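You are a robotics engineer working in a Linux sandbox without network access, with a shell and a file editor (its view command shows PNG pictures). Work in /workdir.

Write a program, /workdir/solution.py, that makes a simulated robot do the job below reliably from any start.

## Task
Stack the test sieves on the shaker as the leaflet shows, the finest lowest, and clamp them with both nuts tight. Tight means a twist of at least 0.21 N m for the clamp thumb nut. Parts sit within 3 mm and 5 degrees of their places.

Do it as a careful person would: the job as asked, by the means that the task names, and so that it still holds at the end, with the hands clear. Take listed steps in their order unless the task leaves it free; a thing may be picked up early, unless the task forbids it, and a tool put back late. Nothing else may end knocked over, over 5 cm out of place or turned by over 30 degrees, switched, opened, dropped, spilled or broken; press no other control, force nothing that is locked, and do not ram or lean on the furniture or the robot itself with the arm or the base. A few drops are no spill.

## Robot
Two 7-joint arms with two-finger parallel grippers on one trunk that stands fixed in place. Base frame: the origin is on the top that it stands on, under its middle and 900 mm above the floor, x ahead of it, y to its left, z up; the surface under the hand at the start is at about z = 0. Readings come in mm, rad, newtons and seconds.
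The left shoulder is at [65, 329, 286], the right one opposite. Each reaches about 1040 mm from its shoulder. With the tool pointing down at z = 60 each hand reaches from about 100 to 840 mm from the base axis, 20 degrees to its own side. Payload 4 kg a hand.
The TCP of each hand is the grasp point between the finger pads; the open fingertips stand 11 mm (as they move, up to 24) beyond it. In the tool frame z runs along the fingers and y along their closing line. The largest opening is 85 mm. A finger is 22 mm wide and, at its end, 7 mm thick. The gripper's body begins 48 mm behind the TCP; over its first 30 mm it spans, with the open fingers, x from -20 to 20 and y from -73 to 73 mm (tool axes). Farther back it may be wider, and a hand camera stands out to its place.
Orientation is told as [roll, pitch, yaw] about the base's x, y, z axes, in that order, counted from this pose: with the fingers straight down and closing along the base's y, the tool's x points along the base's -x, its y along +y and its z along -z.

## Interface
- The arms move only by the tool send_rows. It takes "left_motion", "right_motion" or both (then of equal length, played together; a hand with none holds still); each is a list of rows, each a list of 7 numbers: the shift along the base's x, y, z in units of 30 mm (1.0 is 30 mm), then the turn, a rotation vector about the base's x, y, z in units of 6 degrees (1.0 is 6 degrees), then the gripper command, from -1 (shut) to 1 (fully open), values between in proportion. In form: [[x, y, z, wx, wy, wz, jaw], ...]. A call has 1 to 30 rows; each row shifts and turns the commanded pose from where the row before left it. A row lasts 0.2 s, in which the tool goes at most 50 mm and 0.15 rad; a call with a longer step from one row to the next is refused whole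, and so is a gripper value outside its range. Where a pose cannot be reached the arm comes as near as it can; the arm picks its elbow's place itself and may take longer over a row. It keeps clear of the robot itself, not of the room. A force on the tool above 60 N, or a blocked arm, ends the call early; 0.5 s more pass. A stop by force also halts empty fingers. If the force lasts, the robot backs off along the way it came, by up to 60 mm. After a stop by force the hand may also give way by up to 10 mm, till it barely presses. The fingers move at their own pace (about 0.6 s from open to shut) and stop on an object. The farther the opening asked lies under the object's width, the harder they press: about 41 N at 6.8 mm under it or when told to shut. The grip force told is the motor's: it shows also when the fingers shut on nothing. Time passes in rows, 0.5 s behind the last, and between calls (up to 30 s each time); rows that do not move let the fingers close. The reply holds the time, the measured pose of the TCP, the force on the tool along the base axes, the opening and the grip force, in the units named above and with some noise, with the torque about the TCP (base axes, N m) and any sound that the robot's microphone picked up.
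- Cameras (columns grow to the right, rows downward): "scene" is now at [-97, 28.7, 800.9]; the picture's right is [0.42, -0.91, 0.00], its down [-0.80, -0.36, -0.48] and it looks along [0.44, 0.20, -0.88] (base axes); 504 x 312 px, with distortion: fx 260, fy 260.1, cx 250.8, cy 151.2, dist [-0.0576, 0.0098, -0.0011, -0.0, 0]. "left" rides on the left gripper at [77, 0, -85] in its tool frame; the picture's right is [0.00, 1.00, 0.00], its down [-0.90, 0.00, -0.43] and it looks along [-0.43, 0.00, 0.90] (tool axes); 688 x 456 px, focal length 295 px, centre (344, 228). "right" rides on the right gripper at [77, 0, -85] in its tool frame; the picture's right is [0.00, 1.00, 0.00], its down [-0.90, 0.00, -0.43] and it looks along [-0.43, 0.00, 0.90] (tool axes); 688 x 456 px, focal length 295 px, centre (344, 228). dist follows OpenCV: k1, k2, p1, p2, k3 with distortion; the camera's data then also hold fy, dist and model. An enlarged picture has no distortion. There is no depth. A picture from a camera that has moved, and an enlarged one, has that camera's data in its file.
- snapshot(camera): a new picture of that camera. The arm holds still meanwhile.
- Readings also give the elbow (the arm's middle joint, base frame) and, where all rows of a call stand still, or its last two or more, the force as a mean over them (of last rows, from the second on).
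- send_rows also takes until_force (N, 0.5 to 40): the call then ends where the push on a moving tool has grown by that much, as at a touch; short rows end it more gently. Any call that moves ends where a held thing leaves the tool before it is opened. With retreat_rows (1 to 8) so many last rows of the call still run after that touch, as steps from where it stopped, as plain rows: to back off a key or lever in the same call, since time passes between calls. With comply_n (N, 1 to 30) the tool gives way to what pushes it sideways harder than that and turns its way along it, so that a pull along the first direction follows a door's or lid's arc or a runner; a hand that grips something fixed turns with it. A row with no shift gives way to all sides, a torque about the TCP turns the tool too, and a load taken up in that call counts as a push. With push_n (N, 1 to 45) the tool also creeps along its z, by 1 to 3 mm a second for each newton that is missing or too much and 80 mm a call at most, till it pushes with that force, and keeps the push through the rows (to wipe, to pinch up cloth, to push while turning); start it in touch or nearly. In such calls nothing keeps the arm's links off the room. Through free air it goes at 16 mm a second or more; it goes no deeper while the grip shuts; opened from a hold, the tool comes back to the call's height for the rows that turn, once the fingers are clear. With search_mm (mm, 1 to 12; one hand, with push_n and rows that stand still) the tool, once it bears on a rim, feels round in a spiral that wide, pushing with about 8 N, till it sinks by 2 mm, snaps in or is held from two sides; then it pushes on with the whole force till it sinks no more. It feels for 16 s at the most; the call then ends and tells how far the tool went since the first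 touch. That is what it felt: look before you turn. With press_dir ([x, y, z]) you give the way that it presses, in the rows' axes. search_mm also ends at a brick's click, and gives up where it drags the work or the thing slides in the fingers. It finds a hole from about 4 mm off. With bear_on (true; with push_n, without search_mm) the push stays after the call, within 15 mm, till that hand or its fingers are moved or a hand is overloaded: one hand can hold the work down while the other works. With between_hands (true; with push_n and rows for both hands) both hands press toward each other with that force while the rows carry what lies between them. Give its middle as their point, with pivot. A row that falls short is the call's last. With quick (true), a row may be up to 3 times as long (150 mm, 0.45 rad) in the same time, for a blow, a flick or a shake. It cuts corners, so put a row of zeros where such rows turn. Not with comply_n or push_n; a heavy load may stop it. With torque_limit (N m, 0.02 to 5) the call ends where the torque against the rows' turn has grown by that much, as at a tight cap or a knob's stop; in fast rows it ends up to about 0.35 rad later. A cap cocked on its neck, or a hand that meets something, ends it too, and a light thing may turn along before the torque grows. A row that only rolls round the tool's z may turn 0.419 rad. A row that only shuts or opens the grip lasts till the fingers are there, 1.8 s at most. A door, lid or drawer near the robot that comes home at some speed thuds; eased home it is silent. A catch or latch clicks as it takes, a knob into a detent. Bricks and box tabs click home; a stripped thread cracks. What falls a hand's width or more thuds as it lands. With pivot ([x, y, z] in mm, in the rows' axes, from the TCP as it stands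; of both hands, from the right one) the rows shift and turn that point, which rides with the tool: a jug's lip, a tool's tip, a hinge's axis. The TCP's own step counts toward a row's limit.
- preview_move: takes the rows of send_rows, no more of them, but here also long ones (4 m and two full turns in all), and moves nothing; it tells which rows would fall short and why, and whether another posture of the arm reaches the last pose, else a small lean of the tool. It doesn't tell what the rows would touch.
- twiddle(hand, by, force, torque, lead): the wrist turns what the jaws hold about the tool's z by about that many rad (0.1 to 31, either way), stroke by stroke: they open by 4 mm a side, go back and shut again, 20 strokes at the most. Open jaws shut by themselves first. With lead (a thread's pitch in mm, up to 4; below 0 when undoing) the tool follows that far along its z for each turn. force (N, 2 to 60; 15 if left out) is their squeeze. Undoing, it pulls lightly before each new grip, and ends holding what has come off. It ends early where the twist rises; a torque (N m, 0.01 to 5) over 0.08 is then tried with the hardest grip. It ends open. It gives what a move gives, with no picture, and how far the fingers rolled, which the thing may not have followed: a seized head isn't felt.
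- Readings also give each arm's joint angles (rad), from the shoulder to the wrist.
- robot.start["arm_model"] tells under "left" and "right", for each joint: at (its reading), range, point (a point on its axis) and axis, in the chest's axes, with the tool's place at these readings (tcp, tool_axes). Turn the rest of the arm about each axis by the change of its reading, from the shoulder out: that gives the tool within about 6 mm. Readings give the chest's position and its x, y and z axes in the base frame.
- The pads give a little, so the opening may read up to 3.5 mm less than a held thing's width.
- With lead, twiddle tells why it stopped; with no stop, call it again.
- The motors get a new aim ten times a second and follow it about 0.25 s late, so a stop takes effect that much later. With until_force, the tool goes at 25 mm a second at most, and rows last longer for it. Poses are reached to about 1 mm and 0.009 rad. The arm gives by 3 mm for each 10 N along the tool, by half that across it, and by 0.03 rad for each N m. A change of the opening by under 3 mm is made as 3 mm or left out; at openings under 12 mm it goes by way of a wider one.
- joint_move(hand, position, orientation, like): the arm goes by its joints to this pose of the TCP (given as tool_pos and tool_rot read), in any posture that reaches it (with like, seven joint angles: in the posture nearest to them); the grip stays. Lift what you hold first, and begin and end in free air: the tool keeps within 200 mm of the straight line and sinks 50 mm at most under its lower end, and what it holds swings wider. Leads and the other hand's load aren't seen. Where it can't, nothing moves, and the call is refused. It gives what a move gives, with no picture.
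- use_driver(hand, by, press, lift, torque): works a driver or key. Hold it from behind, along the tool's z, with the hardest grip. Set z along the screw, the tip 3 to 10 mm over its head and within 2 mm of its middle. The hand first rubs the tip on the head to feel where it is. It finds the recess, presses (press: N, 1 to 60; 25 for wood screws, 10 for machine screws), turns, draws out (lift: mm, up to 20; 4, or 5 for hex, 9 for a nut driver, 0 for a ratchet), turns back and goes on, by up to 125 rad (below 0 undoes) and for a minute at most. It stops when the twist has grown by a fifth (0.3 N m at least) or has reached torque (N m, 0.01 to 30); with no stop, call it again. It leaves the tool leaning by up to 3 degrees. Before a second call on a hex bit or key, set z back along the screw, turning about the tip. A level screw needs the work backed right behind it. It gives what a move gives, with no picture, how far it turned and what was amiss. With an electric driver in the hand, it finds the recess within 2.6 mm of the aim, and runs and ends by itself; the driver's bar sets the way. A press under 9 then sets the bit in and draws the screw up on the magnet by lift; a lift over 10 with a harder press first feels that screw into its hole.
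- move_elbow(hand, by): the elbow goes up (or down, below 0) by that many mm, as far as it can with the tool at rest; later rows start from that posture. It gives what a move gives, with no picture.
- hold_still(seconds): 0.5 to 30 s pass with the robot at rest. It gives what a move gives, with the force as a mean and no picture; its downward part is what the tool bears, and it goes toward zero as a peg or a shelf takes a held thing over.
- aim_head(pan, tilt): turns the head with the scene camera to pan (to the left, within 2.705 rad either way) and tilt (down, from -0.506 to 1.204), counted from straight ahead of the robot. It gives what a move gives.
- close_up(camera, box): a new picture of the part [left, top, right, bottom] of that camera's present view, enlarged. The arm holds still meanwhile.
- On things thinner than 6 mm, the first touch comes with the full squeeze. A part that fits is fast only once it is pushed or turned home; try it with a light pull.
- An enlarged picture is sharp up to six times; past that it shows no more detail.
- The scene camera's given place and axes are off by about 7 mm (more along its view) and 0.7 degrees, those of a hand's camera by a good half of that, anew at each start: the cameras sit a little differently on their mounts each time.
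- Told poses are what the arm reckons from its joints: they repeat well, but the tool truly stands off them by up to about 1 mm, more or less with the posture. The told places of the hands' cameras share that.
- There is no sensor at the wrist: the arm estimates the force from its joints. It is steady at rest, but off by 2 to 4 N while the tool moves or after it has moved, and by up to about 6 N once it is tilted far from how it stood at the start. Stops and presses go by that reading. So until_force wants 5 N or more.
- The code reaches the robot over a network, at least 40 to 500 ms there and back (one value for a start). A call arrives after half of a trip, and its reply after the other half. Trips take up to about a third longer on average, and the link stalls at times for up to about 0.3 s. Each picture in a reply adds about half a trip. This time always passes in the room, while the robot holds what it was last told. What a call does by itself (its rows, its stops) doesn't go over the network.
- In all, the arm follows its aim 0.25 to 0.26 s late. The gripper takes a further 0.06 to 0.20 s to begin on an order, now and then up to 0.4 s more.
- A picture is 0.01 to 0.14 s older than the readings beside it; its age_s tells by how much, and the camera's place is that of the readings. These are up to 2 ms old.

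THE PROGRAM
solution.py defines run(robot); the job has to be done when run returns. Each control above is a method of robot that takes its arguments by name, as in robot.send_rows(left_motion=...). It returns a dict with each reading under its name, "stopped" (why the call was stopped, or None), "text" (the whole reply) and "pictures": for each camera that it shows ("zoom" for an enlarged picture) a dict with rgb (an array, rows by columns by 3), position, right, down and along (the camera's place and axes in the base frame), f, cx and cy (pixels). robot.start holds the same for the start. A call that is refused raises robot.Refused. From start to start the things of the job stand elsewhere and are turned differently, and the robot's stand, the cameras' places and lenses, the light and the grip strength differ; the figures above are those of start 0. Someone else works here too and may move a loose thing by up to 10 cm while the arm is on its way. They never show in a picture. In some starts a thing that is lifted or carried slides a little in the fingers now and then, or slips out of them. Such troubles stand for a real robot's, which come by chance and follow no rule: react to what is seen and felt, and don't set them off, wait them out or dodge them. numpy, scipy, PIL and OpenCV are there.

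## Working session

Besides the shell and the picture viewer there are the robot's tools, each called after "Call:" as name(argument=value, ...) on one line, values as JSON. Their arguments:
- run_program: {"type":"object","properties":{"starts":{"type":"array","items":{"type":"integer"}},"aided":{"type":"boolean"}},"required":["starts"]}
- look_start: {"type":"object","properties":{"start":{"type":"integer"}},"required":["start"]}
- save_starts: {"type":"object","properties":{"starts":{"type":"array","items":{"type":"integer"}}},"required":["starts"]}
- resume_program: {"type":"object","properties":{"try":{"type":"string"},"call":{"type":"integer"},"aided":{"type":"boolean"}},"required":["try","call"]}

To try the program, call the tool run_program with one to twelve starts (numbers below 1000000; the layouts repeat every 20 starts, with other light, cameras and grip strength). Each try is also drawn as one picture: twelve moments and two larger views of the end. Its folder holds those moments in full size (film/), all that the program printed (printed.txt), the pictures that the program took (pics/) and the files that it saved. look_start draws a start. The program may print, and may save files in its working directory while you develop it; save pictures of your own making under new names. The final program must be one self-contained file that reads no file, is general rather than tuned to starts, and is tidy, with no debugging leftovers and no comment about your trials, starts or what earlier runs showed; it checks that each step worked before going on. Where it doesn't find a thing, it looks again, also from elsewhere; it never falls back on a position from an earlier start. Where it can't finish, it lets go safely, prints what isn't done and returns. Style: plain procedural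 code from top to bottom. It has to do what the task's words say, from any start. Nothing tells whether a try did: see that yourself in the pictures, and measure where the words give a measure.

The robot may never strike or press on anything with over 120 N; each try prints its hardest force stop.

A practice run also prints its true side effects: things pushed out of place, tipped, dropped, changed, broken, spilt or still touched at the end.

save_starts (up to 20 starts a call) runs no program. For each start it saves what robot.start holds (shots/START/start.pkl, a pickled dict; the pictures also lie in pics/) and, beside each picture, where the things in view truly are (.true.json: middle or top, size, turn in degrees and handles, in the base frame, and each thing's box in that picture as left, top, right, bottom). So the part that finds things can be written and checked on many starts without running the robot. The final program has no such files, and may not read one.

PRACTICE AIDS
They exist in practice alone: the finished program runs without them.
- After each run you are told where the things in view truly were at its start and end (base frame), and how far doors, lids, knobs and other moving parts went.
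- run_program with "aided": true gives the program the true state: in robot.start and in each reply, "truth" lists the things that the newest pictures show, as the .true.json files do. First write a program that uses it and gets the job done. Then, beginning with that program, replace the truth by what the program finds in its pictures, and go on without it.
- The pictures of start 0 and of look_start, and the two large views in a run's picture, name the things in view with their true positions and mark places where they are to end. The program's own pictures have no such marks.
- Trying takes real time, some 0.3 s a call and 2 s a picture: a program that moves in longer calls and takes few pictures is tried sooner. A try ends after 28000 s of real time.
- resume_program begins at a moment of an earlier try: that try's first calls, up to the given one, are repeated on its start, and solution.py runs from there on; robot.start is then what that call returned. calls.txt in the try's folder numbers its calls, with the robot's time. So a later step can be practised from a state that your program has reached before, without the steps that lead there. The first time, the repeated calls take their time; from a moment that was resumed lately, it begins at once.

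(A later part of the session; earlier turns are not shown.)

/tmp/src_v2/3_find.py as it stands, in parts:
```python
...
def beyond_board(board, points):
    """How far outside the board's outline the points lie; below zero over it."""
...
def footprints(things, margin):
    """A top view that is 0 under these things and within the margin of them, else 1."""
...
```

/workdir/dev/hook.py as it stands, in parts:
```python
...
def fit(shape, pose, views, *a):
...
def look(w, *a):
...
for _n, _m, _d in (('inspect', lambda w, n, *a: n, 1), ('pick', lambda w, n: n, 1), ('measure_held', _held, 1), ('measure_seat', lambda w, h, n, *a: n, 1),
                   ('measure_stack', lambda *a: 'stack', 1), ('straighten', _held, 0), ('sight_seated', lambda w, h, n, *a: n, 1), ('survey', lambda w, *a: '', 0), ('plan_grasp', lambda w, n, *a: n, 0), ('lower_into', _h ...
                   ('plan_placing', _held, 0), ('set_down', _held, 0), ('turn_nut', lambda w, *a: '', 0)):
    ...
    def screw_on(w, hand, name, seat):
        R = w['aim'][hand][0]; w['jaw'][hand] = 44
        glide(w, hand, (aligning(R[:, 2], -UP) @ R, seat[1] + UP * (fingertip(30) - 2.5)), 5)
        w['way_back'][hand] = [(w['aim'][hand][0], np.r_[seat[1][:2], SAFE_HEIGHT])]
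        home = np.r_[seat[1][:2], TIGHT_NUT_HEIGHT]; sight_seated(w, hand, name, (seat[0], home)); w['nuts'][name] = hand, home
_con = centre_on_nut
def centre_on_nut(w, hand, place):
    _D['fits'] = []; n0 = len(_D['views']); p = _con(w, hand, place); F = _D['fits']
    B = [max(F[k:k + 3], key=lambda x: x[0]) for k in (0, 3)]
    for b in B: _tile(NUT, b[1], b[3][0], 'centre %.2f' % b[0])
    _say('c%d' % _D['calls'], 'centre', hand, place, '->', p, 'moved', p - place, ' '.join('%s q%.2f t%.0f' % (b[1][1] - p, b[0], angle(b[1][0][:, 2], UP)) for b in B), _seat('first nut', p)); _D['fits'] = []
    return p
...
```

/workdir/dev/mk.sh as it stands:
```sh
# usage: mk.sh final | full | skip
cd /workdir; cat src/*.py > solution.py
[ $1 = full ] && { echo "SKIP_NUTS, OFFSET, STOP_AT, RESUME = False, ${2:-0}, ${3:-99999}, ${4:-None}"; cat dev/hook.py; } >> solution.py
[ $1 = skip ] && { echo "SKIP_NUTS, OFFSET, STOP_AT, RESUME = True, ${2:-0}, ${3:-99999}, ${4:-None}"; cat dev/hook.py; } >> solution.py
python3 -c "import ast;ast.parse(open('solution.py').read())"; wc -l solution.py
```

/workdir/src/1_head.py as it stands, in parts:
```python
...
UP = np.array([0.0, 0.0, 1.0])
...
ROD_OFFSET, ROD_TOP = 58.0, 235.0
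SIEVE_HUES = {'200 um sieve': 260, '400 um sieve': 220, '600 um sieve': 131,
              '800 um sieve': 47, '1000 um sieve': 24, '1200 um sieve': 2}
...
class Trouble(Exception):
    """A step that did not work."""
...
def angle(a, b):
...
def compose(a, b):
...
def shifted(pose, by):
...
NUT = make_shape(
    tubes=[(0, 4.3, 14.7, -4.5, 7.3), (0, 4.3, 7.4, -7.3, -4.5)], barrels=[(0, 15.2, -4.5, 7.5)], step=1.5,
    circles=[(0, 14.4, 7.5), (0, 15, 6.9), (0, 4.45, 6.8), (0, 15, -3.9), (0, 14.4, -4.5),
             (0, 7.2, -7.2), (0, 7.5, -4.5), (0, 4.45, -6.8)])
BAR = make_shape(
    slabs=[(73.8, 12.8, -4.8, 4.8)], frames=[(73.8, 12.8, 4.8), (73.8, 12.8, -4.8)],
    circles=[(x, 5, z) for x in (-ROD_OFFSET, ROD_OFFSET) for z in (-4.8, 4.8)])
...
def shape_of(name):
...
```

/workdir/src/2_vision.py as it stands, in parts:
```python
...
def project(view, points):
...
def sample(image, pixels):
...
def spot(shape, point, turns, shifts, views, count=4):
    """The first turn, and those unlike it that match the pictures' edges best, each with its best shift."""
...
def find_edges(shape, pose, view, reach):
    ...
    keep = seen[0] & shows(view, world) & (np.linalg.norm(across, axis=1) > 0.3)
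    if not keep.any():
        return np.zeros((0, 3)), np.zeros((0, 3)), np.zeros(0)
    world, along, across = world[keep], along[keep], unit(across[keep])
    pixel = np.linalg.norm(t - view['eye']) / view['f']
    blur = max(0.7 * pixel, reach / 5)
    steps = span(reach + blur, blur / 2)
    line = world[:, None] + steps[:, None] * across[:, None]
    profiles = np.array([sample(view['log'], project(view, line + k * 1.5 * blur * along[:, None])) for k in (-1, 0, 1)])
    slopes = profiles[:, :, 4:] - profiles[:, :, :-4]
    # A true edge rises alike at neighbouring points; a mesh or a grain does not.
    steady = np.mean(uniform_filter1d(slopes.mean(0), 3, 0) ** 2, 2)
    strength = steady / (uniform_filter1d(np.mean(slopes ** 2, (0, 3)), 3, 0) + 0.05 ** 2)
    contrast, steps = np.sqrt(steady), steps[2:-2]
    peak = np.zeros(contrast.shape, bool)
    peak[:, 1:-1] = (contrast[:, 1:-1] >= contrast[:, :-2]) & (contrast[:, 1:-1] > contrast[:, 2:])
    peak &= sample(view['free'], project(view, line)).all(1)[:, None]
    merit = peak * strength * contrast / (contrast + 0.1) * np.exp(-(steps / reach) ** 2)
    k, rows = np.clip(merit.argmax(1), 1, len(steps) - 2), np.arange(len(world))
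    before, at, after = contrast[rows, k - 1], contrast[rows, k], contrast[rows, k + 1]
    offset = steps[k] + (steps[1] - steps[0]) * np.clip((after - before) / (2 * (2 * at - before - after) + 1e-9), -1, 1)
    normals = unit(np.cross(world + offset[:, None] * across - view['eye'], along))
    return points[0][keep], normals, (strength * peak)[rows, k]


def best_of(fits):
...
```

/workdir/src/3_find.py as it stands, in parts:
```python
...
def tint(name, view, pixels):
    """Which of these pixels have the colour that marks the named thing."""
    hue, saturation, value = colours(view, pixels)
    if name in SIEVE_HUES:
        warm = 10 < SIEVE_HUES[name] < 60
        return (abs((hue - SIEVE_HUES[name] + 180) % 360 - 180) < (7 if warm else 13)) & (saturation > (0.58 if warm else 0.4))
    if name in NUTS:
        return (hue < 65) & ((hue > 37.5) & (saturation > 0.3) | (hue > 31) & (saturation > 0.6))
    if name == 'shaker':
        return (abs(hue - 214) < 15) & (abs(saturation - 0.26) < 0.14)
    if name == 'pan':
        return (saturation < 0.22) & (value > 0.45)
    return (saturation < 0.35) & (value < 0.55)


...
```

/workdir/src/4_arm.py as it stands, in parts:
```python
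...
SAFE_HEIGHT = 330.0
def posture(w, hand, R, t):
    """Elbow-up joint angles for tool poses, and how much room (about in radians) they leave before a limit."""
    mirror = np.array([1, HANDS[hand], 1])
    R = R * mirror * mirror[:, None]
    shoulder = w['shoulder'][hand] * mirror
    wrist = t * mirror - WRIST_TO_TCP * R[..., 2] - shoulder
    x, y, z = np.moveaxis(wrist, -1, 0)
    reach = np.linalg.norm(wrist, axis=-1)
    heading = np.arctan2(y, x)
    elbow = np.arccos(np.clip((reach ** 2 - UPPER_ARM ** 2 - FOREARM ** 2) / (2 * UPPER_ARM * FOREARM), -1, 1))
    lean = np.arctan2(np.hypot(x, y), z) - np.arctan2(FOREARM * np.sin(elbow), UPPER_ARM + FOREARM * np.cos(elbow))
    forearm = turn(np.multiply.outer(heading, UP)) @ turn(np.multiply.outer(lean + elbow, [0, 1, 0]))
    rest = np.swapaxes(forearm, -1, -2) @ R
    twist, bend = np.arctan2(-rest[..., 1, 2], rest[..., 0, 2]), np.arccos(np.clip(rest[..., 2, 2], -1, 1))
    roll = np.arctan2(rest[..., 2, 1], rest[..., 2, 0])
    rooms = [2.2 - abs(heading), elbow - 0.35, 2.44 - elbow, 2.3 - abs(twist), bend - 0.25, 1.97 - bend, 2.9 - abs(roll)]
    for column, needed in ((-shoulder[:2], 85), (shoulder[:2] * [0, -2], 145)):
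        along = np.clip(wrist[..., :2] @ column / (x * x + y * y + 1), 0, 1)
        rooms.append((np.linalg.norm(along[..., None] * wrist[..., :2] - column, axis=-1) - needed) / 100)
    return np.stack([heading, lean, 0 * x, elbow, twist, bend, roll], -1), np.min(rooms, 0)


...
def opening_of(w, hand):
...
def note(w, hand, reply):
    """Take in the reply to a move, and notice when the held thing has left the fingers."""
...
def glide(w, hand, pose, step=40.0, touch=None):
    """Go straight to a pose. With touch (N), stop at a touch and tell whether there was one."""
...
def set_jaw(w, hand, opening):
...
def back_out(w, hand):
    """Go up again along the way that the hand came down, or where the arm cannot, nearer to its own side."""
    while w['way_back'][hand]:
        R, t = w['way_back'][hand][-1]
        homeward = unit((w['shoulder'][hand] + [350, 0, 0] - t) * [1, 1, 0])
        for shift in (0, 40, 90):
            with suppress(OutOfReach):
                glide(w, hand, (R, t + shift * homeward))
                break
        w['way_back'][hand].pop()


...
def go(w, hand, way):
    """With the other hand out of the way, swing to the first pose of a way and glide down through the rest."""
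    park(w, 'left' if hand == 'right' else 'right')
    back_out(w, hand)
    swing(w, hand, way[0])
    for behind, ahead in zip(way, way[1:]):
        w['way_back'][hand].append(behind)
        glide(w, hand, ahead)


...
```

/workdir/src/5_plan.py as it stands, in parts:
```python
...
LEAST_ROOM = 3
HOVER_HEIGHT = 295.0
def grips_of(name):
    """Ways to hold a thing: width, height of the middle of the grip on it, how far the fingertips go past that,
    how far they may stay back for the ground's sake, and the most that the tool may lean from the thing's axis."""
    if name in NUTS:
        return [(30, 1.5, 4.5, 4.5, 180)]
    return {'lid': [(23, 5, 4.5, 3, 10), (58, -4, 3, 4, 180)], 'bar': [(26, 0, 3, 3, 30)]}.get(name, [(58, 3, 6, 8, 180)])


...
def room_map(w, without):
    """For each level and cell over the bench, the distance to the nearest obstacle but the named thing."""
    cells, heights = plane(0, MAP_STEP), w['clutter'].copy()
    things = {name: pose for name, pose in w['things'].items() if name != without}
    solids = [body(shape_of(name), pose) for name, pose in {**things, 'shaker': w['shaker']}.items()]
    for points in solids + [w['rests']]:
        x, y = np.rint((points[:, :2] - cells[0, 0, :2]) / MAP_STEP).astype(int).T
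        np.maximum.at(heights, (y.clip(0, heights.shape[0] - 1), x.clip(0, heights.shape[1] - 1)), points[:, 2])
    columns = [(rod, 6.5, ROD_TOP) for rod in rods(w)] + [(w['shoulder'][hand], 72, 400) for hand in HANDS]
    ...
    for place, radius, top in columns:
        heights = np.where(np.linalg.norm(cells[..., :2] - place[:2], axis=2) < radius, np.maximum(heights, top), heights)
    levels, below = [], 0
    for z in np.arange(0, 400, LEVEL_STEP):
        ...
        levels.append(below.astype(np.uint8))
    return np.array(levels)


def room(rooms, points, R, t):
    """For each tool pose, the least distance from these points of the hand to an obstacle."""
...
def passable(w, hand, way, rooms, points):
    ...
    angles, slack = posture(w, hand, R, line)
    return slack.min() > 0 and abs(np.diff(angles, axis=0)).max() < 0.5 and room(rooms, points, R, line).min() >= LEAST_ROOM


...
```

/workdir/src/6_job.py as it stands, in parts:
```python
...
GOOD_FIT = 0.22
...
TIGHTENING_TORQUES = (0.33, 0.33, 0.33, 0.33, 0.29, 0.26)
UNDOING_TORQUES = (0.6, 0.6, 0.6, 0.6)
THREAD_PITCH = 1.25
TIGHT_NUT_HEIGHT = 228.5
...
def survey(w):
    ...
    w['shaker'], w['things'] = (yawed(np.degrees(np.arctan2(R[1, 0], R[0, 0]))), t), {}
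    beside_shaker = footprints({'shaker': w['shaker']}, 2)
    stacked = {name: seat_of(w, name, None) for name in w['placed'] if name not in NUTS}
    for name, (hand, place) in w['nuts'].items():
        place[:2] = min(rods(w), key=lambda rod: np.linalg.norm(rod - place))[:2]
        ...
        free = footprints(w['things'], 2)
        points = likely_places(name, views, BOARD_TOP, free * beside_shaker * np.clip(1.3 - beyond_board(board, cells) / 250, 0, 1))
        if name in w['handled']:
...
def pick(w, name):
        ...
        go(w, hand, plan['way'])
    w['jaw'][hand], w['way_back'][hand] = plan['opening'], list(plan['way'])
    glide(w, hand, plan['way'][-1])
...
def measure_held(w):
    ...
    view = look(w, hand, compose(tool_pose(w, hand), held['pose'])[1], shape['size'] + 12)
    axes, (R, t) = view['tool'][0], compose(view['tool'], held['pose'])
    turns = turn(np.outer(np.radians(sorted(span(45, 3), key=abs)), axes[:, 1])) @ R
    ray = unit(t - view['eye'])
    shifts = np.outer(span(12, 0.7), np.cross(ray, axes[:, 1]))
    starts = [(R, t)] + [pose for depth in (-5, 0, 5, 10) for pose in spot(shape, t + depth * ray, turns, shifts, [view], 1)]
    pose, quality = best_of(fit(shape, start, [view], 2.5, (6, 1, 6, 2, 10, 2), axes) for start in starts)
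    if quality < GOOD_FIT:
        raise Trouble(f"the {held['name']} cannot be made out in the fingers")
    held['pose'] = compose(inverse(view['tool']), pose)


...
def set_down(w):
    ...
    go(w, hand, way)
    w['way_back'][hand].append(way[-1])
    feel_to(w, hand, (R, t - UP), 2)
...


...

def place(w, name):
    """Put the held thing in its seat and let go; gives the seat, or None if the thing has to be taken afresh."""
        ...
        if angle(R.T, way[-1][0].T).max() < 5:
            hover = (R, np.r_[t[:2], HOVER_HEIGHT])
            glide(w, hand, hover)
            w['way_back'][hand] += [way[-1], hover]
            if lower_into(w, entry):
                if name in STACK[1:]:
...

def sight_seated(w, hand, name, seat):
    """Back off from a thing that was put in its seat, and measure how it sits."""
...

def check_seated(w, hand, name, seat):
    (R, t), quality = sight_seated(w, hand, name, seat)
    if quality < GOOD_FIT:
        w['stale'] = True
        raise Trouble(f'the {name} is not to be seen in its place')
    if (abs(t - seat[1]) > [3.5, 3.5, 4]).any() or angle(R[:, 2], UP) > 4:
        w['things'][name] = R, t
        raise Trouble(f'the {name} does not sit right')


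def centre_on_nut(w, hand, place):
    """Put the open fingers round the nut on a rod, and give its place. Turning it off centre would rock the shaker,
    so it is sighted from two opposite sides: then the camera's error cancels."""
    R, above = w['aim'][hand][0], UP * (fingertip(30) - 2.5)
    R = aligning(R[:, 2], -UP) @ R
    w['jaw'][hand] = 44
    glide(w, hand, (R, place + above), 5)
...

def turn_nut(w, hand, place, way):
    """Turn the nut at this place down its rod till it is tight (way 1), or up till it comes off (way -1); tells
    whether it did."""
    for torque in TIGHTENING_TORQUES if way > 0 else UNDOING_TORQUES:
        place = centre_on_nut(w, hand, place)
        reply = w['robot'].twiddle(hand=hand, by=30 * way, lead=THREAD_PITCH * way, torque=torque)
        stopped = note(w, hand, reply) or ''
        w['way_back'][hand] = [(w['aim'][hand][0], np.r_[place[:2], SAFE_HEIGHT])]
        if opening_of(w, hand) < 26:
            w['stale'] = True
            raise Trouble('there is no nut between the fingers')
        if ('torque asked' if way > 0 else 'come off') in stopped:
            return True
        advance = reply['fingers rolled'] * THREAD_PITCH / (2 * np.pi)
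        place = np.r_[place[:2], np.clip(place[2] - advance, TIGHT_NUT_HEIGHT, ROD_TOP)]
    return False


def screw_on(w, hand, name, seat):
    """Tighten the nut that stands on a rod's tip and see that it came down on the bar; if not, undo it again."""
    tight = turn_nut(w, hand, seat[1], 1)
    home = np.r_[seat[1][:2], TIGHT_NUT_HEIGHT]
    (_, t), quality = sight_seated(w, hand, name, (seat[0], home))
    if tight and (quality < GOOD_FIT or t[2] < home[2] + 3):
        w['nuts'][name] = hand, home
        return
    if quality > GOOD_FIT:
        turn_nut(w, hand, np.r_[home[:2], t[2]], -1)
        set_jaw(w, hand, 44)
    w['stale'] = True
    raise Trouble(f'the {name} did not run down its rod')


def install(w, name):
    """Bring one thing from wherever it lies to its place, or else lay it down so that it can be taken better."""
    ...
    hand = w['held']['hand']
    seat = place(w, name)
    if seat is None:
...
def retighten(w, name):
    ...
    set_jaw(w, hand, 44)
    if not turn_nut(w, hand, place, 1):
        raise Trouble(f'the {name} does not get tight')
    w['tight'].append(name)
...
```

```bash
cd /workdir && python3 - <<'E'
def sub(f,a,b,n=1):
    s=open(f).read(); assert s.count(a)>=1,(f,a); assert n!=1 or s.count(a)==1,(f,a,s.count(a)); open(f,'w').write(s.replace(a,b))
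H,V,F,A,P,J=['src/%s.py'%n for n in('1_head','2_vision','3_find','4_arm','5_plan','6_job')]
sub(H,"(0, 15, 6.9), (0, 4.45, 6.8), (0, 15, -3.9)","(0, 14.7, 6.9), (0, 4.45, 6.8), (0, 14.7, -3.9)")
sub(H,"tubes=[(0, 4.3, 14.7, -4.5, 7.3), (0, 4.3, 7.4, -7.3, -4.5)]","tubes=[(0, 4.3, 14.5, -4.5, 7.3), (0, 4.3, 7.4, -7.3, -4.5)]")
sub(A,'''        R, t = w['way_back'][hand][-1]
''','''        R, t = w['aim'][hand][0], w['way_back'][hand][-1]
''')
sub(A,"w['way_back'][hand].append(behind)","w['way_back'][hand].append(behind[1])")
sub(J,"w['jaw'][hand], w['way_back'][hand] = plan['opening'], list(plan['way'])","w['jaw'][hand], w['way_back'][hand] = plan['opening'], [place for _, place in plan['way']]")
sub(J,"w['way_back'][hand].append(way[-1])","w['way_back'][hand].append(way[-1][1])")
sub(J,'''            hover = (R, np.r_[t[:2], HOVER_HEIGHT])
            glide(w, hand, hover)
            w['way_back'][hand] += [way[-1], hover]
''','''            hover = np.r_[t[:2], HOVER_HEIGHT]
            glide(w, hand, (R, hover))
            w['way_back'][hand] += [way[-1][1], hover]
''')
sub(J,'''    axes, (R, t) = view['tool'][0], compose(view['tool'], held['pose'])
''','''    view['free'][:] = 1  # The edges right beside the fingers count too.
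    axes, (R, t) = view['tool'][0], compose(view['tool'], held['pose'])
''')
s=open(J).read()
a=s.index('def sight_seated('); b=s.index('def centre_on_nut(')
s=s[:a]+'''def check_seated(w, hand, name, seat):
    """Back off from a thing that was put in its seat, and see that it sits right."""
    shape = shape_of(name)
    glide(w, hand, shifted(w['aim'][hand], 45 * UP), 15)
    view = look(w, hand, seat[1], shape['size'] + 10)
    spread = (1.5, 1.5, 4, 0.3 if shape is BAR else 5, 5, 1)
    (R, t), quality = best_of(fit(shape, shifted(seat, up * UP), [view], 2.5, spread, seat[0]) for up in (0, 3, 6))
    if quality < GOOD_FIT:
        w['stale'] = True
        raise Trouble(f'the {name} is not to be seen in its place')
    if (abs(t - seat[1]) > [3.5, 3.5, 4]).any() or angle(R[:, 2], UP) > 4:
        w['things'][name] = R, t
        raise Trouble(f'the {name} does not sit right')


'''+s[b:]
a=s.index('def turn_nut('); b=s.index('def install(')
s=s[:a]+'''def turn_nut(w, hand, place, way):
    """Turn the nut at this place down its rod till it is tight (way 1), or up till it comes off (way -1); tells
    whether it did, and where the nut then is."""
    w['way_back'][hand] = [np.r_[place[:2], SAFE_HEIGHT]]
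    for torque in TIGHTENING_TORQUES if way > 0 else UNDOING_TORQUES:
        place = centre_on_nut(w, hand, place)
        reply = w['robot'].twiddle(hand=hand, by=30 * way, lead=THREAD_PITCH * way, torque=torque)
        stopped = note(w, hand, reply) or ''
        if opening_of(w, hand) < 26:
            w['stale'] = True
            raise Trouble('there is no nut between the fingers')
        advance = reply['fingers rolled'] * THREAD_PITCH / (2 * np.pi)
        place = np.r_[place[:2], np.clip(place[2] - advance, TIGHT_NUT_HEIGHT, ROD_TOP)]
        if ('torque asked' if way > 0 else 'come off') in stopped:
            return True, place
    return False, place


def screw_on(w, hand, name, seat):
    """Tighten the nut that stands on a rod's tip and see that it came down on the bar; if not, undo it again."""
    tight, place = turn_nut(w, hand, seat[1], 1)
    place = centre_on_nut(w, hand, place)
    if not tight or place[2] > TIGHT_NUT_HEIGHT + 3:
        turn_nut(w, hand, place, -1)
        set_jaw(w, hand, 44)
        w['stale'] = True
        raise Trouble(f'the {name} did not run down its rod')
    w['nuts'][name] = hand, place


'''+s[b:]
s=s.replace("    if not turn_nut(w, hand, place, 1):\n","    if not turn_nut(w, hand, place, 1)[0]:\n")
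open(J,'w').write(s)
s=open('dev/hook.py').read()
s=s.replace("('sight_seated', lambda","('check_seated', lambda")
a=s.index("        R = w['aim'][hand][0]; w['jaw'][hand] = 44"); b=s.index("_con = centre_on_nut")
s=s[:a]+"        w['way_back'][hand] = [np.r_[seat[1][:2], SAFE_HEIGHT]]; w['nuts'][name] = hand, centre_on_nut(w, hand, seat[1])\n"+s[b:]
open('dev/hook.py','w').write(s)
E
grep -n "way_back" src/*.py | cut -c1-170; awk 'length>120{print FILENAME": "FNR": "length}' src/*.py
```

```text
src/4_arm.py:114:    while w['way_back'][hand]:
src/4_arm.py:115:        R, t = w['aim'][hand][0], w['way_back'][hand][-1]
src/4_arm.py:121:        w['way_back'][hand].pop()
src/4_arm.py:137:        w['way_back'][hand].append(behind[1])
src/6_job.py:116:    w['jaw'][hand], w['way_back'][hand] = plan['opening'], [place for _, place in plan['way']]
src/6_job.py:210:    w['way_back'][hand].append(way[-1][1])
src/6_job.py:267:            w['way_back'][hand] += [way[-1][1], hover]
src/6_job.py:317:    w['way_back'][hand] = [np.r_[place[:2], SAFE_HEIGHT]]
src/6_job.py:399:         'way_back': {hand: [] for hand in HANDS}, 'held': None,
src/2_vision.py: 176: 121
src/2_vision.py: 188: 121
src/3_find.py: 93: 127
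src/4_arm.py: 23: 121
src/5_plan.py: 14: 122
src/5_plan.py: 33: 122
src/5_plan.py: 59: 124
src/6_job.py: 59: 132
src/6_job.py: 153: 125
```

```bash
cd /workdir && python3 - <<'E'
def sub(f,a,b,n=1):
    s=open(f).read(); assert s.count(a)>=1,(f,a); assert n!=1 or s.count(a)==1,(f,a,s.count(a)); open(f,'w').write(s.replace(a,b))
H,V,F,A,P,J=['src/%s.py'%n for n in('1_head','2_vision','3_find','4_arm','5_plan','6_job')]
sub(V,'''    profiles = np.array([sample(view['log'], project(view, line + k * 1.5 * blur * along[:, None])) for k in (-1, 0, 1)])
''','''    profiles = np.array([sample(view['log'], project(view, line + k * blur * along[:, None])) for k in (-1.5, 0, 1.5)])
''')
sub(V,'''    offset = steps[k] + (steps[1] - steps[0]) * np.clip((after - before) / (2 * (2 * at - before - after) + 1e-9), -1, 1)
''','''    fraction = np.clip((after - before) / (2 * (2 * at - before - after) + 1e-9), -1, 1)
    offset = steps[k] + (steps[1] - steps[0]) * fraction
''')
sub(F,'''        warm = 10 < SIEVE_HUES[name] < 60
        return (abs((hue - SIEVE_HUES[name] + 180) % 360 - 180) < (7 if warm else 13)) & (saturation > (0.58 if warm else 0.4))
''','''        leeway, palest = (7, 0.58) if 10 < SIEVE_HUES[name] < 60 else (13, 0.4)  # Warm hues are close to the wood's.
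        return (abs((hue - SIEVE_HUES[name] + 180) % 360 - 180) < leeway) & (saturation > palest)
''')
sub(A,'''    rooms = [2.2 - abs(heading), elbow - 0.35, 2.44 - elbow, 2.3 - abs(twist), bend - 0.25, 1.97 - bend, 2.9 - abs(roll)]
''','''    rooms = [2.2 - abs(heading), elbow - 0.35, 2.44 - elbow,
             2.3 - abs(twist), bend - 0.25, 1.97 - bend, 2.9 - abs(roll)]
''')
sub(P,'''    return {'lid': [(23, 5, 4.5, 3, 10), (58, -4, 3, 4, 180)], 'bar': [(26, 0, 3, 3, 30)]}.get(name, [(58, 3, 6, 8, 180)])
''','''    if name == 'lid':
        return [(23, 5, 4.5, 3, 10), (58, -4, 3, 4, 180)]
    return [(26, 0, 3, 3, 30)] if name == 'bar' else [(58, 3, 6, 8, 180)]
''')
sub(P,'''        heights = np.where(np.linalg.norm(cells[..., :2] - place[:2], axis=2) < radius, np.maximum(heights, top), heights)
''','''        heights = np.maximum(heights, top * (np.linalg.norm(cells[..., :2] - place[:2], axis=2) < radius))
''')
sub(P,'''    return slack.min() > 0 and abs(np.diff(angles, axis=0)).max() < 0.5 and room(rooms, points, R, line).min() >= LEAST_ROOM
''','''    smooth = abs(np.diff(angles, axis=0)).max() < 0.5
    return smooth and slack.min() > 0 and room(rooms, points, R, line).min() >= LEAST_ROOM
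''')
sub(J,'''    beside_shaker = footprints({'shaker': w['shaker']}, 2)
''','''    beside_shaker = footprints({'shaker': w['shaker']}, 2)
    near_board = np.clip(1.3 - beyond_board(board, cells) / 250, 0, 1)
''')
sub(J,"free * beside_shaker * np.clip(1.3 - beyond_board(board, cells) / 250, 0, 1))","free * beside_shaker * near_board)")
sub(J,'''    starts = [(R, t)] + [pose for depth in (-5, 0, 5, 10) for pose in spot(shape, t + depth * ray, turns, shifts, [view], 1)]
''','''    starts = [(R, t)]
    for depth in (-5, 0, 5, 10):
        starts += spot(shape, t + depth * ray, turns, shifts, [view], 1)
''')
sub(J,"def place(w, name):","def put_in_seat(w, name):")
sub(J,"seat = place(w, name)","seat = put_in_seat(w, name)")
E
awk 'length>120{print FILENAME": "FNR": "length}' src/*.py; bash dev/mk.sh full
```

```text
1584 solution.py
```

Call:
run_program(starts=[74,75,76,77,79,78], aided=true)

```text
start 74: the program ran to its end; ended at 1626 s after 800 calls; force stops 0; side effects: none; picture: runs/024_start74/film.png
truly, at the start (base frame, mm): sieve shaker middle [350.0, -20.0, 123.0], turned -90.0 degrees; catch pan middle [445.0, -246.0, 25.0], turned -114.0 degrees; test sieve middle [459.0, 83.0, 25.0], turned -22.0 degrees; test sieve middle [212.0, -213.0, 25.0], turned -34.0 degrees; test sieve middle [279.0, 244.0, 25.0], turned 74.0 degrees; test sieve middle [473.0, -144.0, 23.0], turned -3.0 degrees; test sieve middle [323.0, 130.0, 25.0], turned -10.0 degrees; test sieve middle [284.0, -339.0, 22.0], turned -154.0 degrees; sieve lid middle [409.0, 242.0, 24.0], turned 22.0 degrees; clamp bar middle [250.0, -20.0, 25.0], turned -90.0 degrees; clamp thumb nut middle [243.0, 115.0, 20.0], turned -90.0 degrees; clamp thumb nut middle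 [166.0, -311.0, 8.0], turned 123.0 degrees; sieve stack leaflet middle [646.0, 183.0, 133.0], turned -87.0 degrees; sieve board middle [335.0, -20.0, 10.0], turned -90.0 degrees; print key middle [593.0, -160.0, 79.0], slid to -0.0 (shut 0.0, open 3.0); roasted bean jar middle [410.0, 350.0, 50.0], turned -90.0 degrees
truly, at the end (base frame, mm): sieve shaker middle [350.0, -20.0, 123.0], turned -90.0 degrees; catch pan middle [351.0, -20.0, 59.0], turned 154.0 degrees; test sieve middle [351.0, -20.0, 79.0], turned -29.0 degrees; test sieve middle [351.0, -20.0, 99.0], turned 16.0 degrees; test sieve middle [351.0, -20.0, 119.0], turned 77.0 degrees; test sieve middle [350.0, -21.0, 139.0], turned -108.0 degrees; test sieve middle [350.0, -21.0, 159.0], turned -131.0 degrees; test sieve middle [350.0, -20.0, 179.0], turned 100.0 degrees; sieve lid middle [350.0, -20.0, 198.0], turned -105.0 degrees; clamp bar middle [351.0, -20.0, 215.0], turned -90.0 degrees; clamp thumb nut middle [350.0, -78.0, 228.0], turned -125.0 degrees; clamp thumb nut middle [350.0, 38.0, 228.0], turned -44.0 degrees; teal t-shirt middle [98.0, 734.0, 32.0], its own corners (two of the hem, then the upper outer ends) [[19.0, 729.0, 1.0], [91.0, 739.0, 1.0], [148.0, 636.0, 1.0], [43.0, 811.0, 1.0]], the middle of its top edge [182.0, 712.0, 5.0], 20% lying open; bench brush middle [250.0, 670.0, 7.0], turned -82.0 degrees; probe thermometer middle [249.0, 443.0, 9.0], turned -100.0 degrees; sample pouch middle [320.0, -645.0, 6.0]
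truly, parts that move: print key slides from 0 (shut) to 3 (open) mm: -0 at the start, -0 to -0 on the way, -0 at the end; grinder crank turns from 0 (shut) to 360 (open) degrees: -0 at the start, -0 to -0 on the way, -0 at the end; sealer jaw turns from -24 (shut) to 0 (open) degrees: -24 at the start, -24 to -24 on the way, -24 at the end; label printer cover turns from 0 (shut) to 95 (open) degrees: -0 at the start, -0 to -0 on the way, -0 at the end; sealer timer dial turns from 0 (shut) to 100 (open) degrees: 0 at the start, 0 to 0 on the way, 0 at the end
Trouble: the lid has been moved
The sieves are stacked and both nuts are tight.

start 75: the program ran to its end; ended at 1485 s after 684 calls; force stops 0; side effects: none; picture: runs/024_start75/film.png
truly, at the start (base frame, mm): sieve shaker middle [300.0, 30.0, 123.0], turned -90.0 degrees; catch pan middle [169.0, -168.0, 25.0], turned 143.0 degrees; test sieve middle [388.0, 171.0, 25.0], turned -177.0 degrees; test sieve middle [377.0, -150.0, 25.0], turned 9.0 degrees; test sieve middle [193.0, 211.0, 25.0], turned 153.0 degrees; test sieve middle [403.0, -27.0, 25.0], turned 140.0 degrees; test sieve middle [302.0, 165.0, 25.0], turned 95.0 degrees; test sieve middle [253.0, -290.0, 22.0], turned -179.0 degrees; sieve lid middle [394.0, 274.0, 24.0], turned -26.0 degrees; clamp bar middle [200.0, 30.0, 25.0], turned -90.0 degrees; clamp thumb nut middle [190.0, 350.0, 13.0], turned -71.0 degrees; clamp thumb nut middle [169.0, -338.0, 8.0], turned 106.0 degrees; print key middle [543.0, -110.0, 79.0], slid to -0.0 (shut 0.0, open 3.0); label printer cover middle [611.0, -70.0, 91.0], turned to -0.0 degrees (shut 0.0, open 95.0); label printer middle [560.0, -70.0, 51.0], turned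 -90.0 degrees; sieve stack leaflet middle [563.0, 252.0, 133.0], turned -87.0 degrees
truly, at the end (base frame, mm): sieve shaker middle [300.0, 30.0, 123.0], turned -90.0 degrees; catch pan middle [300.0, 31.0, 59.0], turned -23.0 degrees; test sieve middle [300.0, 31.0, 79.0], turned -158.0 degrees; test sieve middle [300.0, 31.0, 99.0], turned -99.0 degrees; test sieve middle [300.0, 30.0, 119.0], turned -74.0 degrees; test sieve middle [299.0, 30.0, 139.0], turned 139.0 degrees; test sieve middle [300.0, 30.0, 159.0], turned -117.0 degrees; test sieve middle [300.0, 30.0, 179.0], turned 79.0 degrees; sieve lid middle [299.0, 30.0, 198.0], turned -164.0 degrees; clamp bar middle [300.0, 30.0, 215.0], turned -90.0 degrees; clamp thumb nut middle [300.0, -28.0, 228.0], turned -127.0 degrees; clamp thumb nut middle [300.0, 88.0, 228.0], turned 123.0 degrees; probe thermometer middle [199.0, 493.0, 9.0], turned -100.0 degrees; sample pouch middle [270.0, -595.0, 6.0]; cup of grounds middle [320.0, 530.0, 33.0], turned -90.0 degrees; teal t-shirt middle [48.0, 784.0, 32.0], its own corners (two of the hem, then the upper outer ends) [[-31.0, 779.0, 1.0], [41.0, 789.0, 1.0], [97.0, 686.0, 1.0], [-7.0, 861.0, 1.0]], the middle of its top edge [132.0, 762.0, 5.0], 20% lying open
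truly, parts that move: print key slides from 0 (shut) to 3 (open) mm: -0 at the start, -0 to -0 on the way, -0 at the end; label printer cover turns from 0 (shut) to 95 (open) degrees: -0 at the start, -0 to -0 on the way, -0 at the end; sealer jaw turns from -24 (shut) to 0 (open) degrees: -24 at the start, -24 to -24 on the way, -24 at the end; grinder crank turns from 0 (shut) to 360 (open) degrees: -0 at the start, -0 to -0 on the way, -0 at the end; sealer timer dial turns from 0 (shut) to 100 (open) degrees: 0 at the start, 0 to 0 on the way, 0 at the end
The sieves are stacked and both nuts are tight.

start 76: the program ran to its end; ended at 1550 s after 709 calls; force stops 0; side effects: none; picture: runs/024_start76/film.png
truly, at the start (base frame, mm): sieve shaker middle [350.0, 30.0, 123.0], turned -90.0 degrees; catch pan middle [444.0, -254.0, 25.0], turned -125.0 degrees; test sieve middle [463.0, 82.0, 25.0], turned 6.0 degrees; test sieve middle [274.0, -128.0, 25.0], turned 92.0 degrees; test sieve middle [251.0, 303.0, 25.0], turned 145.0 degrees; test sieve middle [442.0, -107.0, 25.0], turned -29.0 degrees; test sieve middle [323.0, 180.0, 25.0], turned -10.0 degrees; test sieve middle [310.0, -255.0, 25.0], turned -12.0 degrees; sieve lid middle [430.0, 209.0, 24.0], turned -155.0 degrees; clamp bar middle [250.0, 30.0, 25.0], turned -90.0 degrees; clamp thumb nut middle [170.0, 298.0, 8.0], turned 71.0 degrees; clamp thumb nut middle [227.0, -334.0, 8.0], turned 5.0 degrees; print key middle [593.0, -110.0, 79.0], slid to -0.0 (shut 0.0, open 3.0); sieve stack leaflet middle [651.0, 257.0, 133.0], turned -95.0 degrees; roasted bean jar middle [410.0, 400.0, 50.0], turned -90.0 degrees; sieve board middle [335.0, 30.0, 10.0],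 turned -90.0 degrees
truly, at the end (base frame, mm): sieve shaker middle [350.0, 30.0, 123.0], turned -90.0 degrees; catch pan middle [350.0, 31.0, 59.0], turned 69.0 degrees; test sieve middle [350.0, 31.0, 79.0], turned -165.0 degrees; test sieve middle [349.0, 30.0, 99.0], turned -122.0 degrees; test sieve middle [349.0, 30.0, 119.0], turned -85.0 degrees; test sieve middle [350.0, 30.0, 139.0], turned 25.0 degrees; test sieve middle [350.0, 30.0, 159.0], turned -14.0 degrees; test sieve middle [350.0, 30.0, 179.0], turned 74.0 degrees; sieve lid middle [350.0, 29.0, 198.0], turned -98.0 degrees; clamp bar middle [350.0, 30.0, 215.0], turned -90.0 degrees; clamp thumb nut middle [350.0, -28.0, 228.0], turned -147.0 degrees; clamp thumb nut middle [350.0, 88.0, 228.0], turned -149.0 degrees; probe thermometer middle [249.0, 493.0, 9.0], turned -100.0 degrees; teal t-shirt middle [98.0, 784.0, 32.0], its own corners (two of the hem, then the upper outer ends) [[19.0, 779.0, 1.0], [91.0, 789.0, 1.0], [147.0, 686.0, 1.0], [43.0, 861.0, 1.0]], the middle of its top edge [182.0, 762.0, 5.0], 20% lying open; sample pouch middle [320.0, -595.0, 6.0]; cup of grounds middle [370.0, 530.0, 33.0], turned -90.0 degrees
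truly, parts that move: print key slides from 0 (shut) to 3 (open) mm: -0 at the start, -0 to -0 on the way, -0 at the end; label printer cover turns from 0 (shut) to 95 (open) degrees: -0 at the start, -0 to -0 on the way, -0 at the end; sealer jaw turns from -24 (shut) to 0 (open) degrees: -24 at the start, -24 to -24 on the way, -24 at the end; grinder crank turns from 0 (shut) to 360 (open) degrees: -0 at the start, -0 to -0 on the way, -0 at the end; sealer timer dial turns from 0 (shut) to 100 (open) degrees: 0 at the start, 0 to 0 on the way, 0 at the end
Trouble: the 800 um sieve has been moved
The sieves are stacked and both nuts are tight.

start 77: the program ran to its end; ended at 1569 s after 697 calls; force stops 0; side effects: none; picture: runs/024_start77/film.png
truly, at the start (base frame, mm): sieve shaker middle [350.0, 30.0, 123.0], turned -90.0 degrees; catch pan middle [379.0, -246.0, 25.0], turned 148.0 degrees; test sieve middle [454.0, 111.0, 25.0], turned 12.0 degrees; test sieve middle [396.0, -141.0, 25.0], turned 165.0 degrees; test sieve middle [267.0, 284.0, 25.0], turned 3.0 degrees; test sieve middle [457.0, -17.0, 25.0], turned 147.0 degrees; test sieve middle [323.0, 180.0, 25.0], turned -10.0 degrees; test sieve middle [295.0, -223.0, 25.0], turned -175.0 degrees; sieve lid middle [360.0, 283.0, 24.0], turned -172.0 degrees; clamp bar middle [250.0, 30.0, 25.0], turned -90.0 degrees; clamp thumb nut middle [270.0, 358.0, 8.0], turned 125.0 degrees; clamp thumb nut middle [157.0, -238.0, 8.0], turned 90.0 degrees; sieve stack leaflet middle [642.0, 233.0, 133.0], turned -87.0 degrees; roasted bean jar middle [410.0, 400.0, 50.0], turned -90.0 degrees; print key middle [593.0, -110.0, 79.0], slid to -0.0 (shut 0.0, open 3.0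); sieve board middle [335.0, 30.0, 10.0], turned -90.0 degrees
truly, at the end (base frame, mm): sieve shaker middle [350.0, 30.0, 123.0], turned -90.0 degrees; catch pan middle [350.0, 30.0, 59.0], turned -18.0 degrees; test sieve middle [350.0, 30.0, 79.0], turned 102.0 degrees; test sieve middle [350.0, 30.0, 99.0], turned -33.0 degrees; test sieve middle [350.0, 30.0, 119.0], turned -83.0 degrees; test sieve middle [351.0, 30.0, 139.0], turned -169.0 degrees; test sieve middle [351.0, 30.0, 159.0], turned 165.0 degrees; test sieve middle [350.0, 30.0, 179.0], turned 118.0 degrees; sieve lid middle [349.0, 30.0, 198.0], turned -141.0 degrees; clamp bar middle [350.0, 30.0, 215.0], turned -91.0 degrees; clamp thumb nut middle [350.0, -28.0, 228.0], turned 2.0 degrees; clamp thumb nut middle [350.0, 88.0, 228.0], turned -118.0 degrees; probe thermometer middle [249.0, 493.0, 9.0], turned -100.0 degrees; teal t-shirt middle [98.0, 784.0, 32.0], its own corners (two of the hem, then the upper outer ends) [[19.0, 779.0, 1.0], [91.0, 789.0, 1.0], [148.0, 686.0, 1.0], [43.0, 861.0, 1.0]], the middle of its top edge [182.0, 762.0, 5.0], 20% lying open; sample pouch middle [320.0, -595.0, 6.0]; cup of grounds middle [370.0, 530.0, 33.0], turned -90.0 degrees
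truly, parts that move: print key slides from 0 (shut) to 3 (open) mm: -0 at the start, -0 to -0 on the way, -0 at the end; label printer cover turns from 0 (shut) to 95 (open) degrees: -0 at the start, -0 to -0 on the way, -0 at the end; sealer jaw turns from -24 (shut) to 0 (open) degrees: -24 at the start, -24 to -24 on the way, -24 at the end; grinder crank turns from 0 (shut) to 360 (open) degrees: -0 at the start, -0 to -0 on the way, -0 at the end; sealer timer dial turns from 0 (shut) to 100 (open) degrees: 0 at the start, 0 to 0 on the way, 0 at the end
The sieves are stacked and both nuts are tight.

start 79: the program ran to its end; ended at 2255 s after 1068 calls; force stops 0; side effects: none; picture: runs/024_start79/film.png
truly, at the start (base frame, mm): sieve shaker middle [316.0, 111.0, 123.0], turned -83.0 degrees; catch pan middle [476.0, -183.0, 22.0], turned 84.0 degrees; test sieve middle [392.0, 277.0, 25.0], turned 44.0 degrees; test sieve middle [206.0, -51.0, 25.0], turned -112.0 degrees; test sieve middle [245.0, 317.0, 25.0], turned 162.0 degrees; test sieve middle [299.0, -54.0, 25.0], turned -88.0 degrees; test sieve middle [424.0, 150.0, 25.0], turned 157.0 degrees; test sieve middle [311.0, -137.0, 25.0], turned 17.0 degrees; sieve lid middle [340.0, 384.0, 24.0], turned -69.0 degrees; clamp bar middle [217.0, 99.0, 25.0], turned -83.0 degrees; clamp thumb nut middle [251.0, 470.0, 8.0], turned 36.0 degrees; clamp thumb nut middle [193.0, -209.0, 8.0], turned -60.0 degrees; sieve stack leaflet middle [616.0, 366.0, 133.0], turned -98.0 degrees; print key middle [593.0, -10.0, 79.0], slid to -0.0 (shut 0.0, open 3.0); roasted bean jar middle [410.0, 500.0, 50.0], turned -90.0 degrees; label printer cover middle [661.0, 30.0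, 91.0], turned to -0.0 degrees (shut 0.0, open 95.0)
truly, at the end (base frame, mm): sieve shaker middle [316.0, 110.0, 123.0], turned -83.0 degrees; catch pan middle [316.0, 110.0, 59.0], turned 118.0 degrees; test sieve middle [317.0, 110.0, 79.0], turned -178.0 degrees; test sieve middle [317.0, 110.0, 99.0], turned 92.0 degrees; test sieve middle [316.0, 110.0, 119.0], turned 81.0 degrees; test sieve middle [317.0, 110.0, 139.0], turned 54.0 degrees; test sieve middle [316.0, 110.0, 159.0], turned -77.0 degrees; test sieve middle [316.0, 110.0, 179.0], turned -84.0 degrees; sieve lid middle [316.0, 109.0, 198.0], turned -59.0 degrees; clamp bar middle [317.0, 110.0, 215.0], turned -83.0 degrees; clamp thumb nut middle [309.0, 168.0, 228.0], turned -147.0 degrees; clamp thumb nut middle [323.0, 53.0, 228.0], turned -8.0 degrees; probe thermometer middle [235.0, 598.0, 9.0], turned -112.0 degrees; cup of grounds middle [370.0, 630.0, 33.0], turned -90.0 degrees; sample pouch middle [320.0, -495.0, 6.0]; roasted bean jar middle [410.0, 500.0, 50.0], turned -90.0 degrees
truly, parts that move: print key slides from 0 (shut) to 3 (open) mm: -0 at the start, -0 to -0 on the way, -0 at the end; label printer cover turns from 0 (shut) to 95 (open) degrees: -0 at the start, -0 to -0 on the way, -0 at the end; sealer jaw turns from -24 (shut) to 0 (open) degrees: -24 at the start, -24 to -24 on the way, -24 at the end; sealer timer dial turns from 0 (shut) to 100 (open) degrees: 0 at the start, 0 to 0 on the way, 0 at the end; grinder crank turns from 0 (shut) to 360 (open) degrees: -0 at the start, -0 to -0 on the way, -0 at the end
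Trouble: the pan slipped out of the fingers
Trouble: the pan is not where it was seen
Trouble: the 600 um sieve has been moved
Trouble: the 1000 um sieve slipped out of the fingers
Trouble: the second nut slipped out of the fingers
The sieves are stacked and both nuts are tight.

start 78: the program ran to its end; ended at 2705 s after 1190 calls; force stops 0; side effects: none; picture: runs/024_start78/film.png
truly, at the start (base frame, mm): sieve shaker middle [354.0, 33.0, 123.0], turned -127.0 degrees; catch pan middle [400.0, -275.0, 25.0], turned 43.0 degrees; test sieve middle [365.0, 180.0, 25.0], turned -90.0 degrees; test sieve middle [273.0, -120.0, 25.0], turned -70.0 degrees; test sieve middle [122.0, 222.0, 13.0], turned -109.0 degrees; test sieve middle [388.0, -164.0, 25.0], turned -179.0 degrees; test sieve middle [285.0, 198.0, 25.0], turned 172.0 degrees; test sieve middle [278.0, -270.0, 25.0], turned -140.0 degrees; sieve lid middle [373.0, 305.0, 24.0], turned -17.0 degrees; clamp bar middle [200.0, 30.0, 25.0], turned -90.0 degrees; clamp thumb nut middle [158.0, 311.0, 20.0], turned -40.0 degrees; clamp thumb nut middle [138.0, -275.0, 15.0], turned 97.0 degrees; print key middle [543.0, -110.0, 79.0], slid to -0.0 (shut 0.0, open 3.0); sieve stack leaflet middle [582.0, 234.0, 133.0], turned -90.0 degrees; label printer cover middle [611.0, -70.0, 91.0], turned to -0.0 degrees (shut 0.0, open 95.0); label printer middle [560.0, -70.0, 51.0], turned -90.0 degrees
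truly, at the end (base frame, mm): sieve shaker middle [354.0, 33.0, 123.0], turned -127.0 degrees; catch pan middle [354.0, 34.0, 59.0], turned 154.0 degrees; test sieve middle [354.0, 34.0, 79.0], turned 143.0 degrees; test sieve middle [354.0, 34.0, 99.0], turned 107.0 degrees; test sieve middle [355.0, 34.0, 119.0], turned 7.0 degrees; test sieve middle [355.0, 33.0, 139.0], turned -35.0 degrees; test sieve middle [354.0, 33.0, 159.0], turned -156.0 degrees; test sieve middle [354.0, 33.0, 179.0], turned 81.0 degrees; sieve lid middle [353.0, 33.0, 198.0], turned -10.0 degrees; clamp bar middle [355.0, 34.0, 216.0], turned -128.0 degrees; clamp thumb nut middle [320.0, -13.0, 228.0], turned 39.0 degrees; clamp thumb nut middle [389.0, 80.0, 228.0], turned 169.0 degrees; probe thermometer middle [199.0, 493.0, 9.0], turned -100.0 degrees; sample pouch middle [270.0, -595.0, 6.0]; cup of grounds middle [320.0, 530.0, 33.0], turned -90.0 degrees; teal t-shirt middle [48.0, 784.0, 32.0], its own corners (two of the hem, then the upper outer ends) [[-31.0, 779.0, 1.0], [41.0, 789.0, 1.0], [97.0, 686.0, 1.0], [-7.0, 861.0, 1.0]], the middle of its top edge [132.0, 762.0, 5.0], 20% lying open
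truly, parts that move: print key slides from 0 (shut) to 3 (open) mm: -0 at the start, -0 to -0 on the way, -0 at the end; label printer cover turns from 0 (shut) to 95 (open) degrees: -0 at the start, -0 to -0 on the way, -0 at the end; grinder crank turns from 0 (shut) to 360 (open) degrees: -0 at the start, -0 to -0 on the way, -0 at the end; sealer jaw turns from -24 (shut) to 0 (open) degrees: -24 at the start, -24 to -24 on the way, -24 at the end; sealer timer dial turns from 0 (shut) to 100 (open) degrees: 0 at the start, 0 to 0 on the way, 0 at the end
Trouble: the first nut slipped out of the fingers
Trouble: the first nut slipped out of the fingers
Trouble: there is no nut between the fingers
Trouble: there is no nut between the fingers
Trouble: there is no nut between the fingers
Trouble: there is no nut between the fingers
Trouble: the first nut is not where it was seen
Trouble: there is no nut between the fingers
Not done: the first nut is not in its place.
Not done: the second nut is not in its place.
Not done: the first nut is not known to be tight.
Not done: the second nut is not known to be tight.
```

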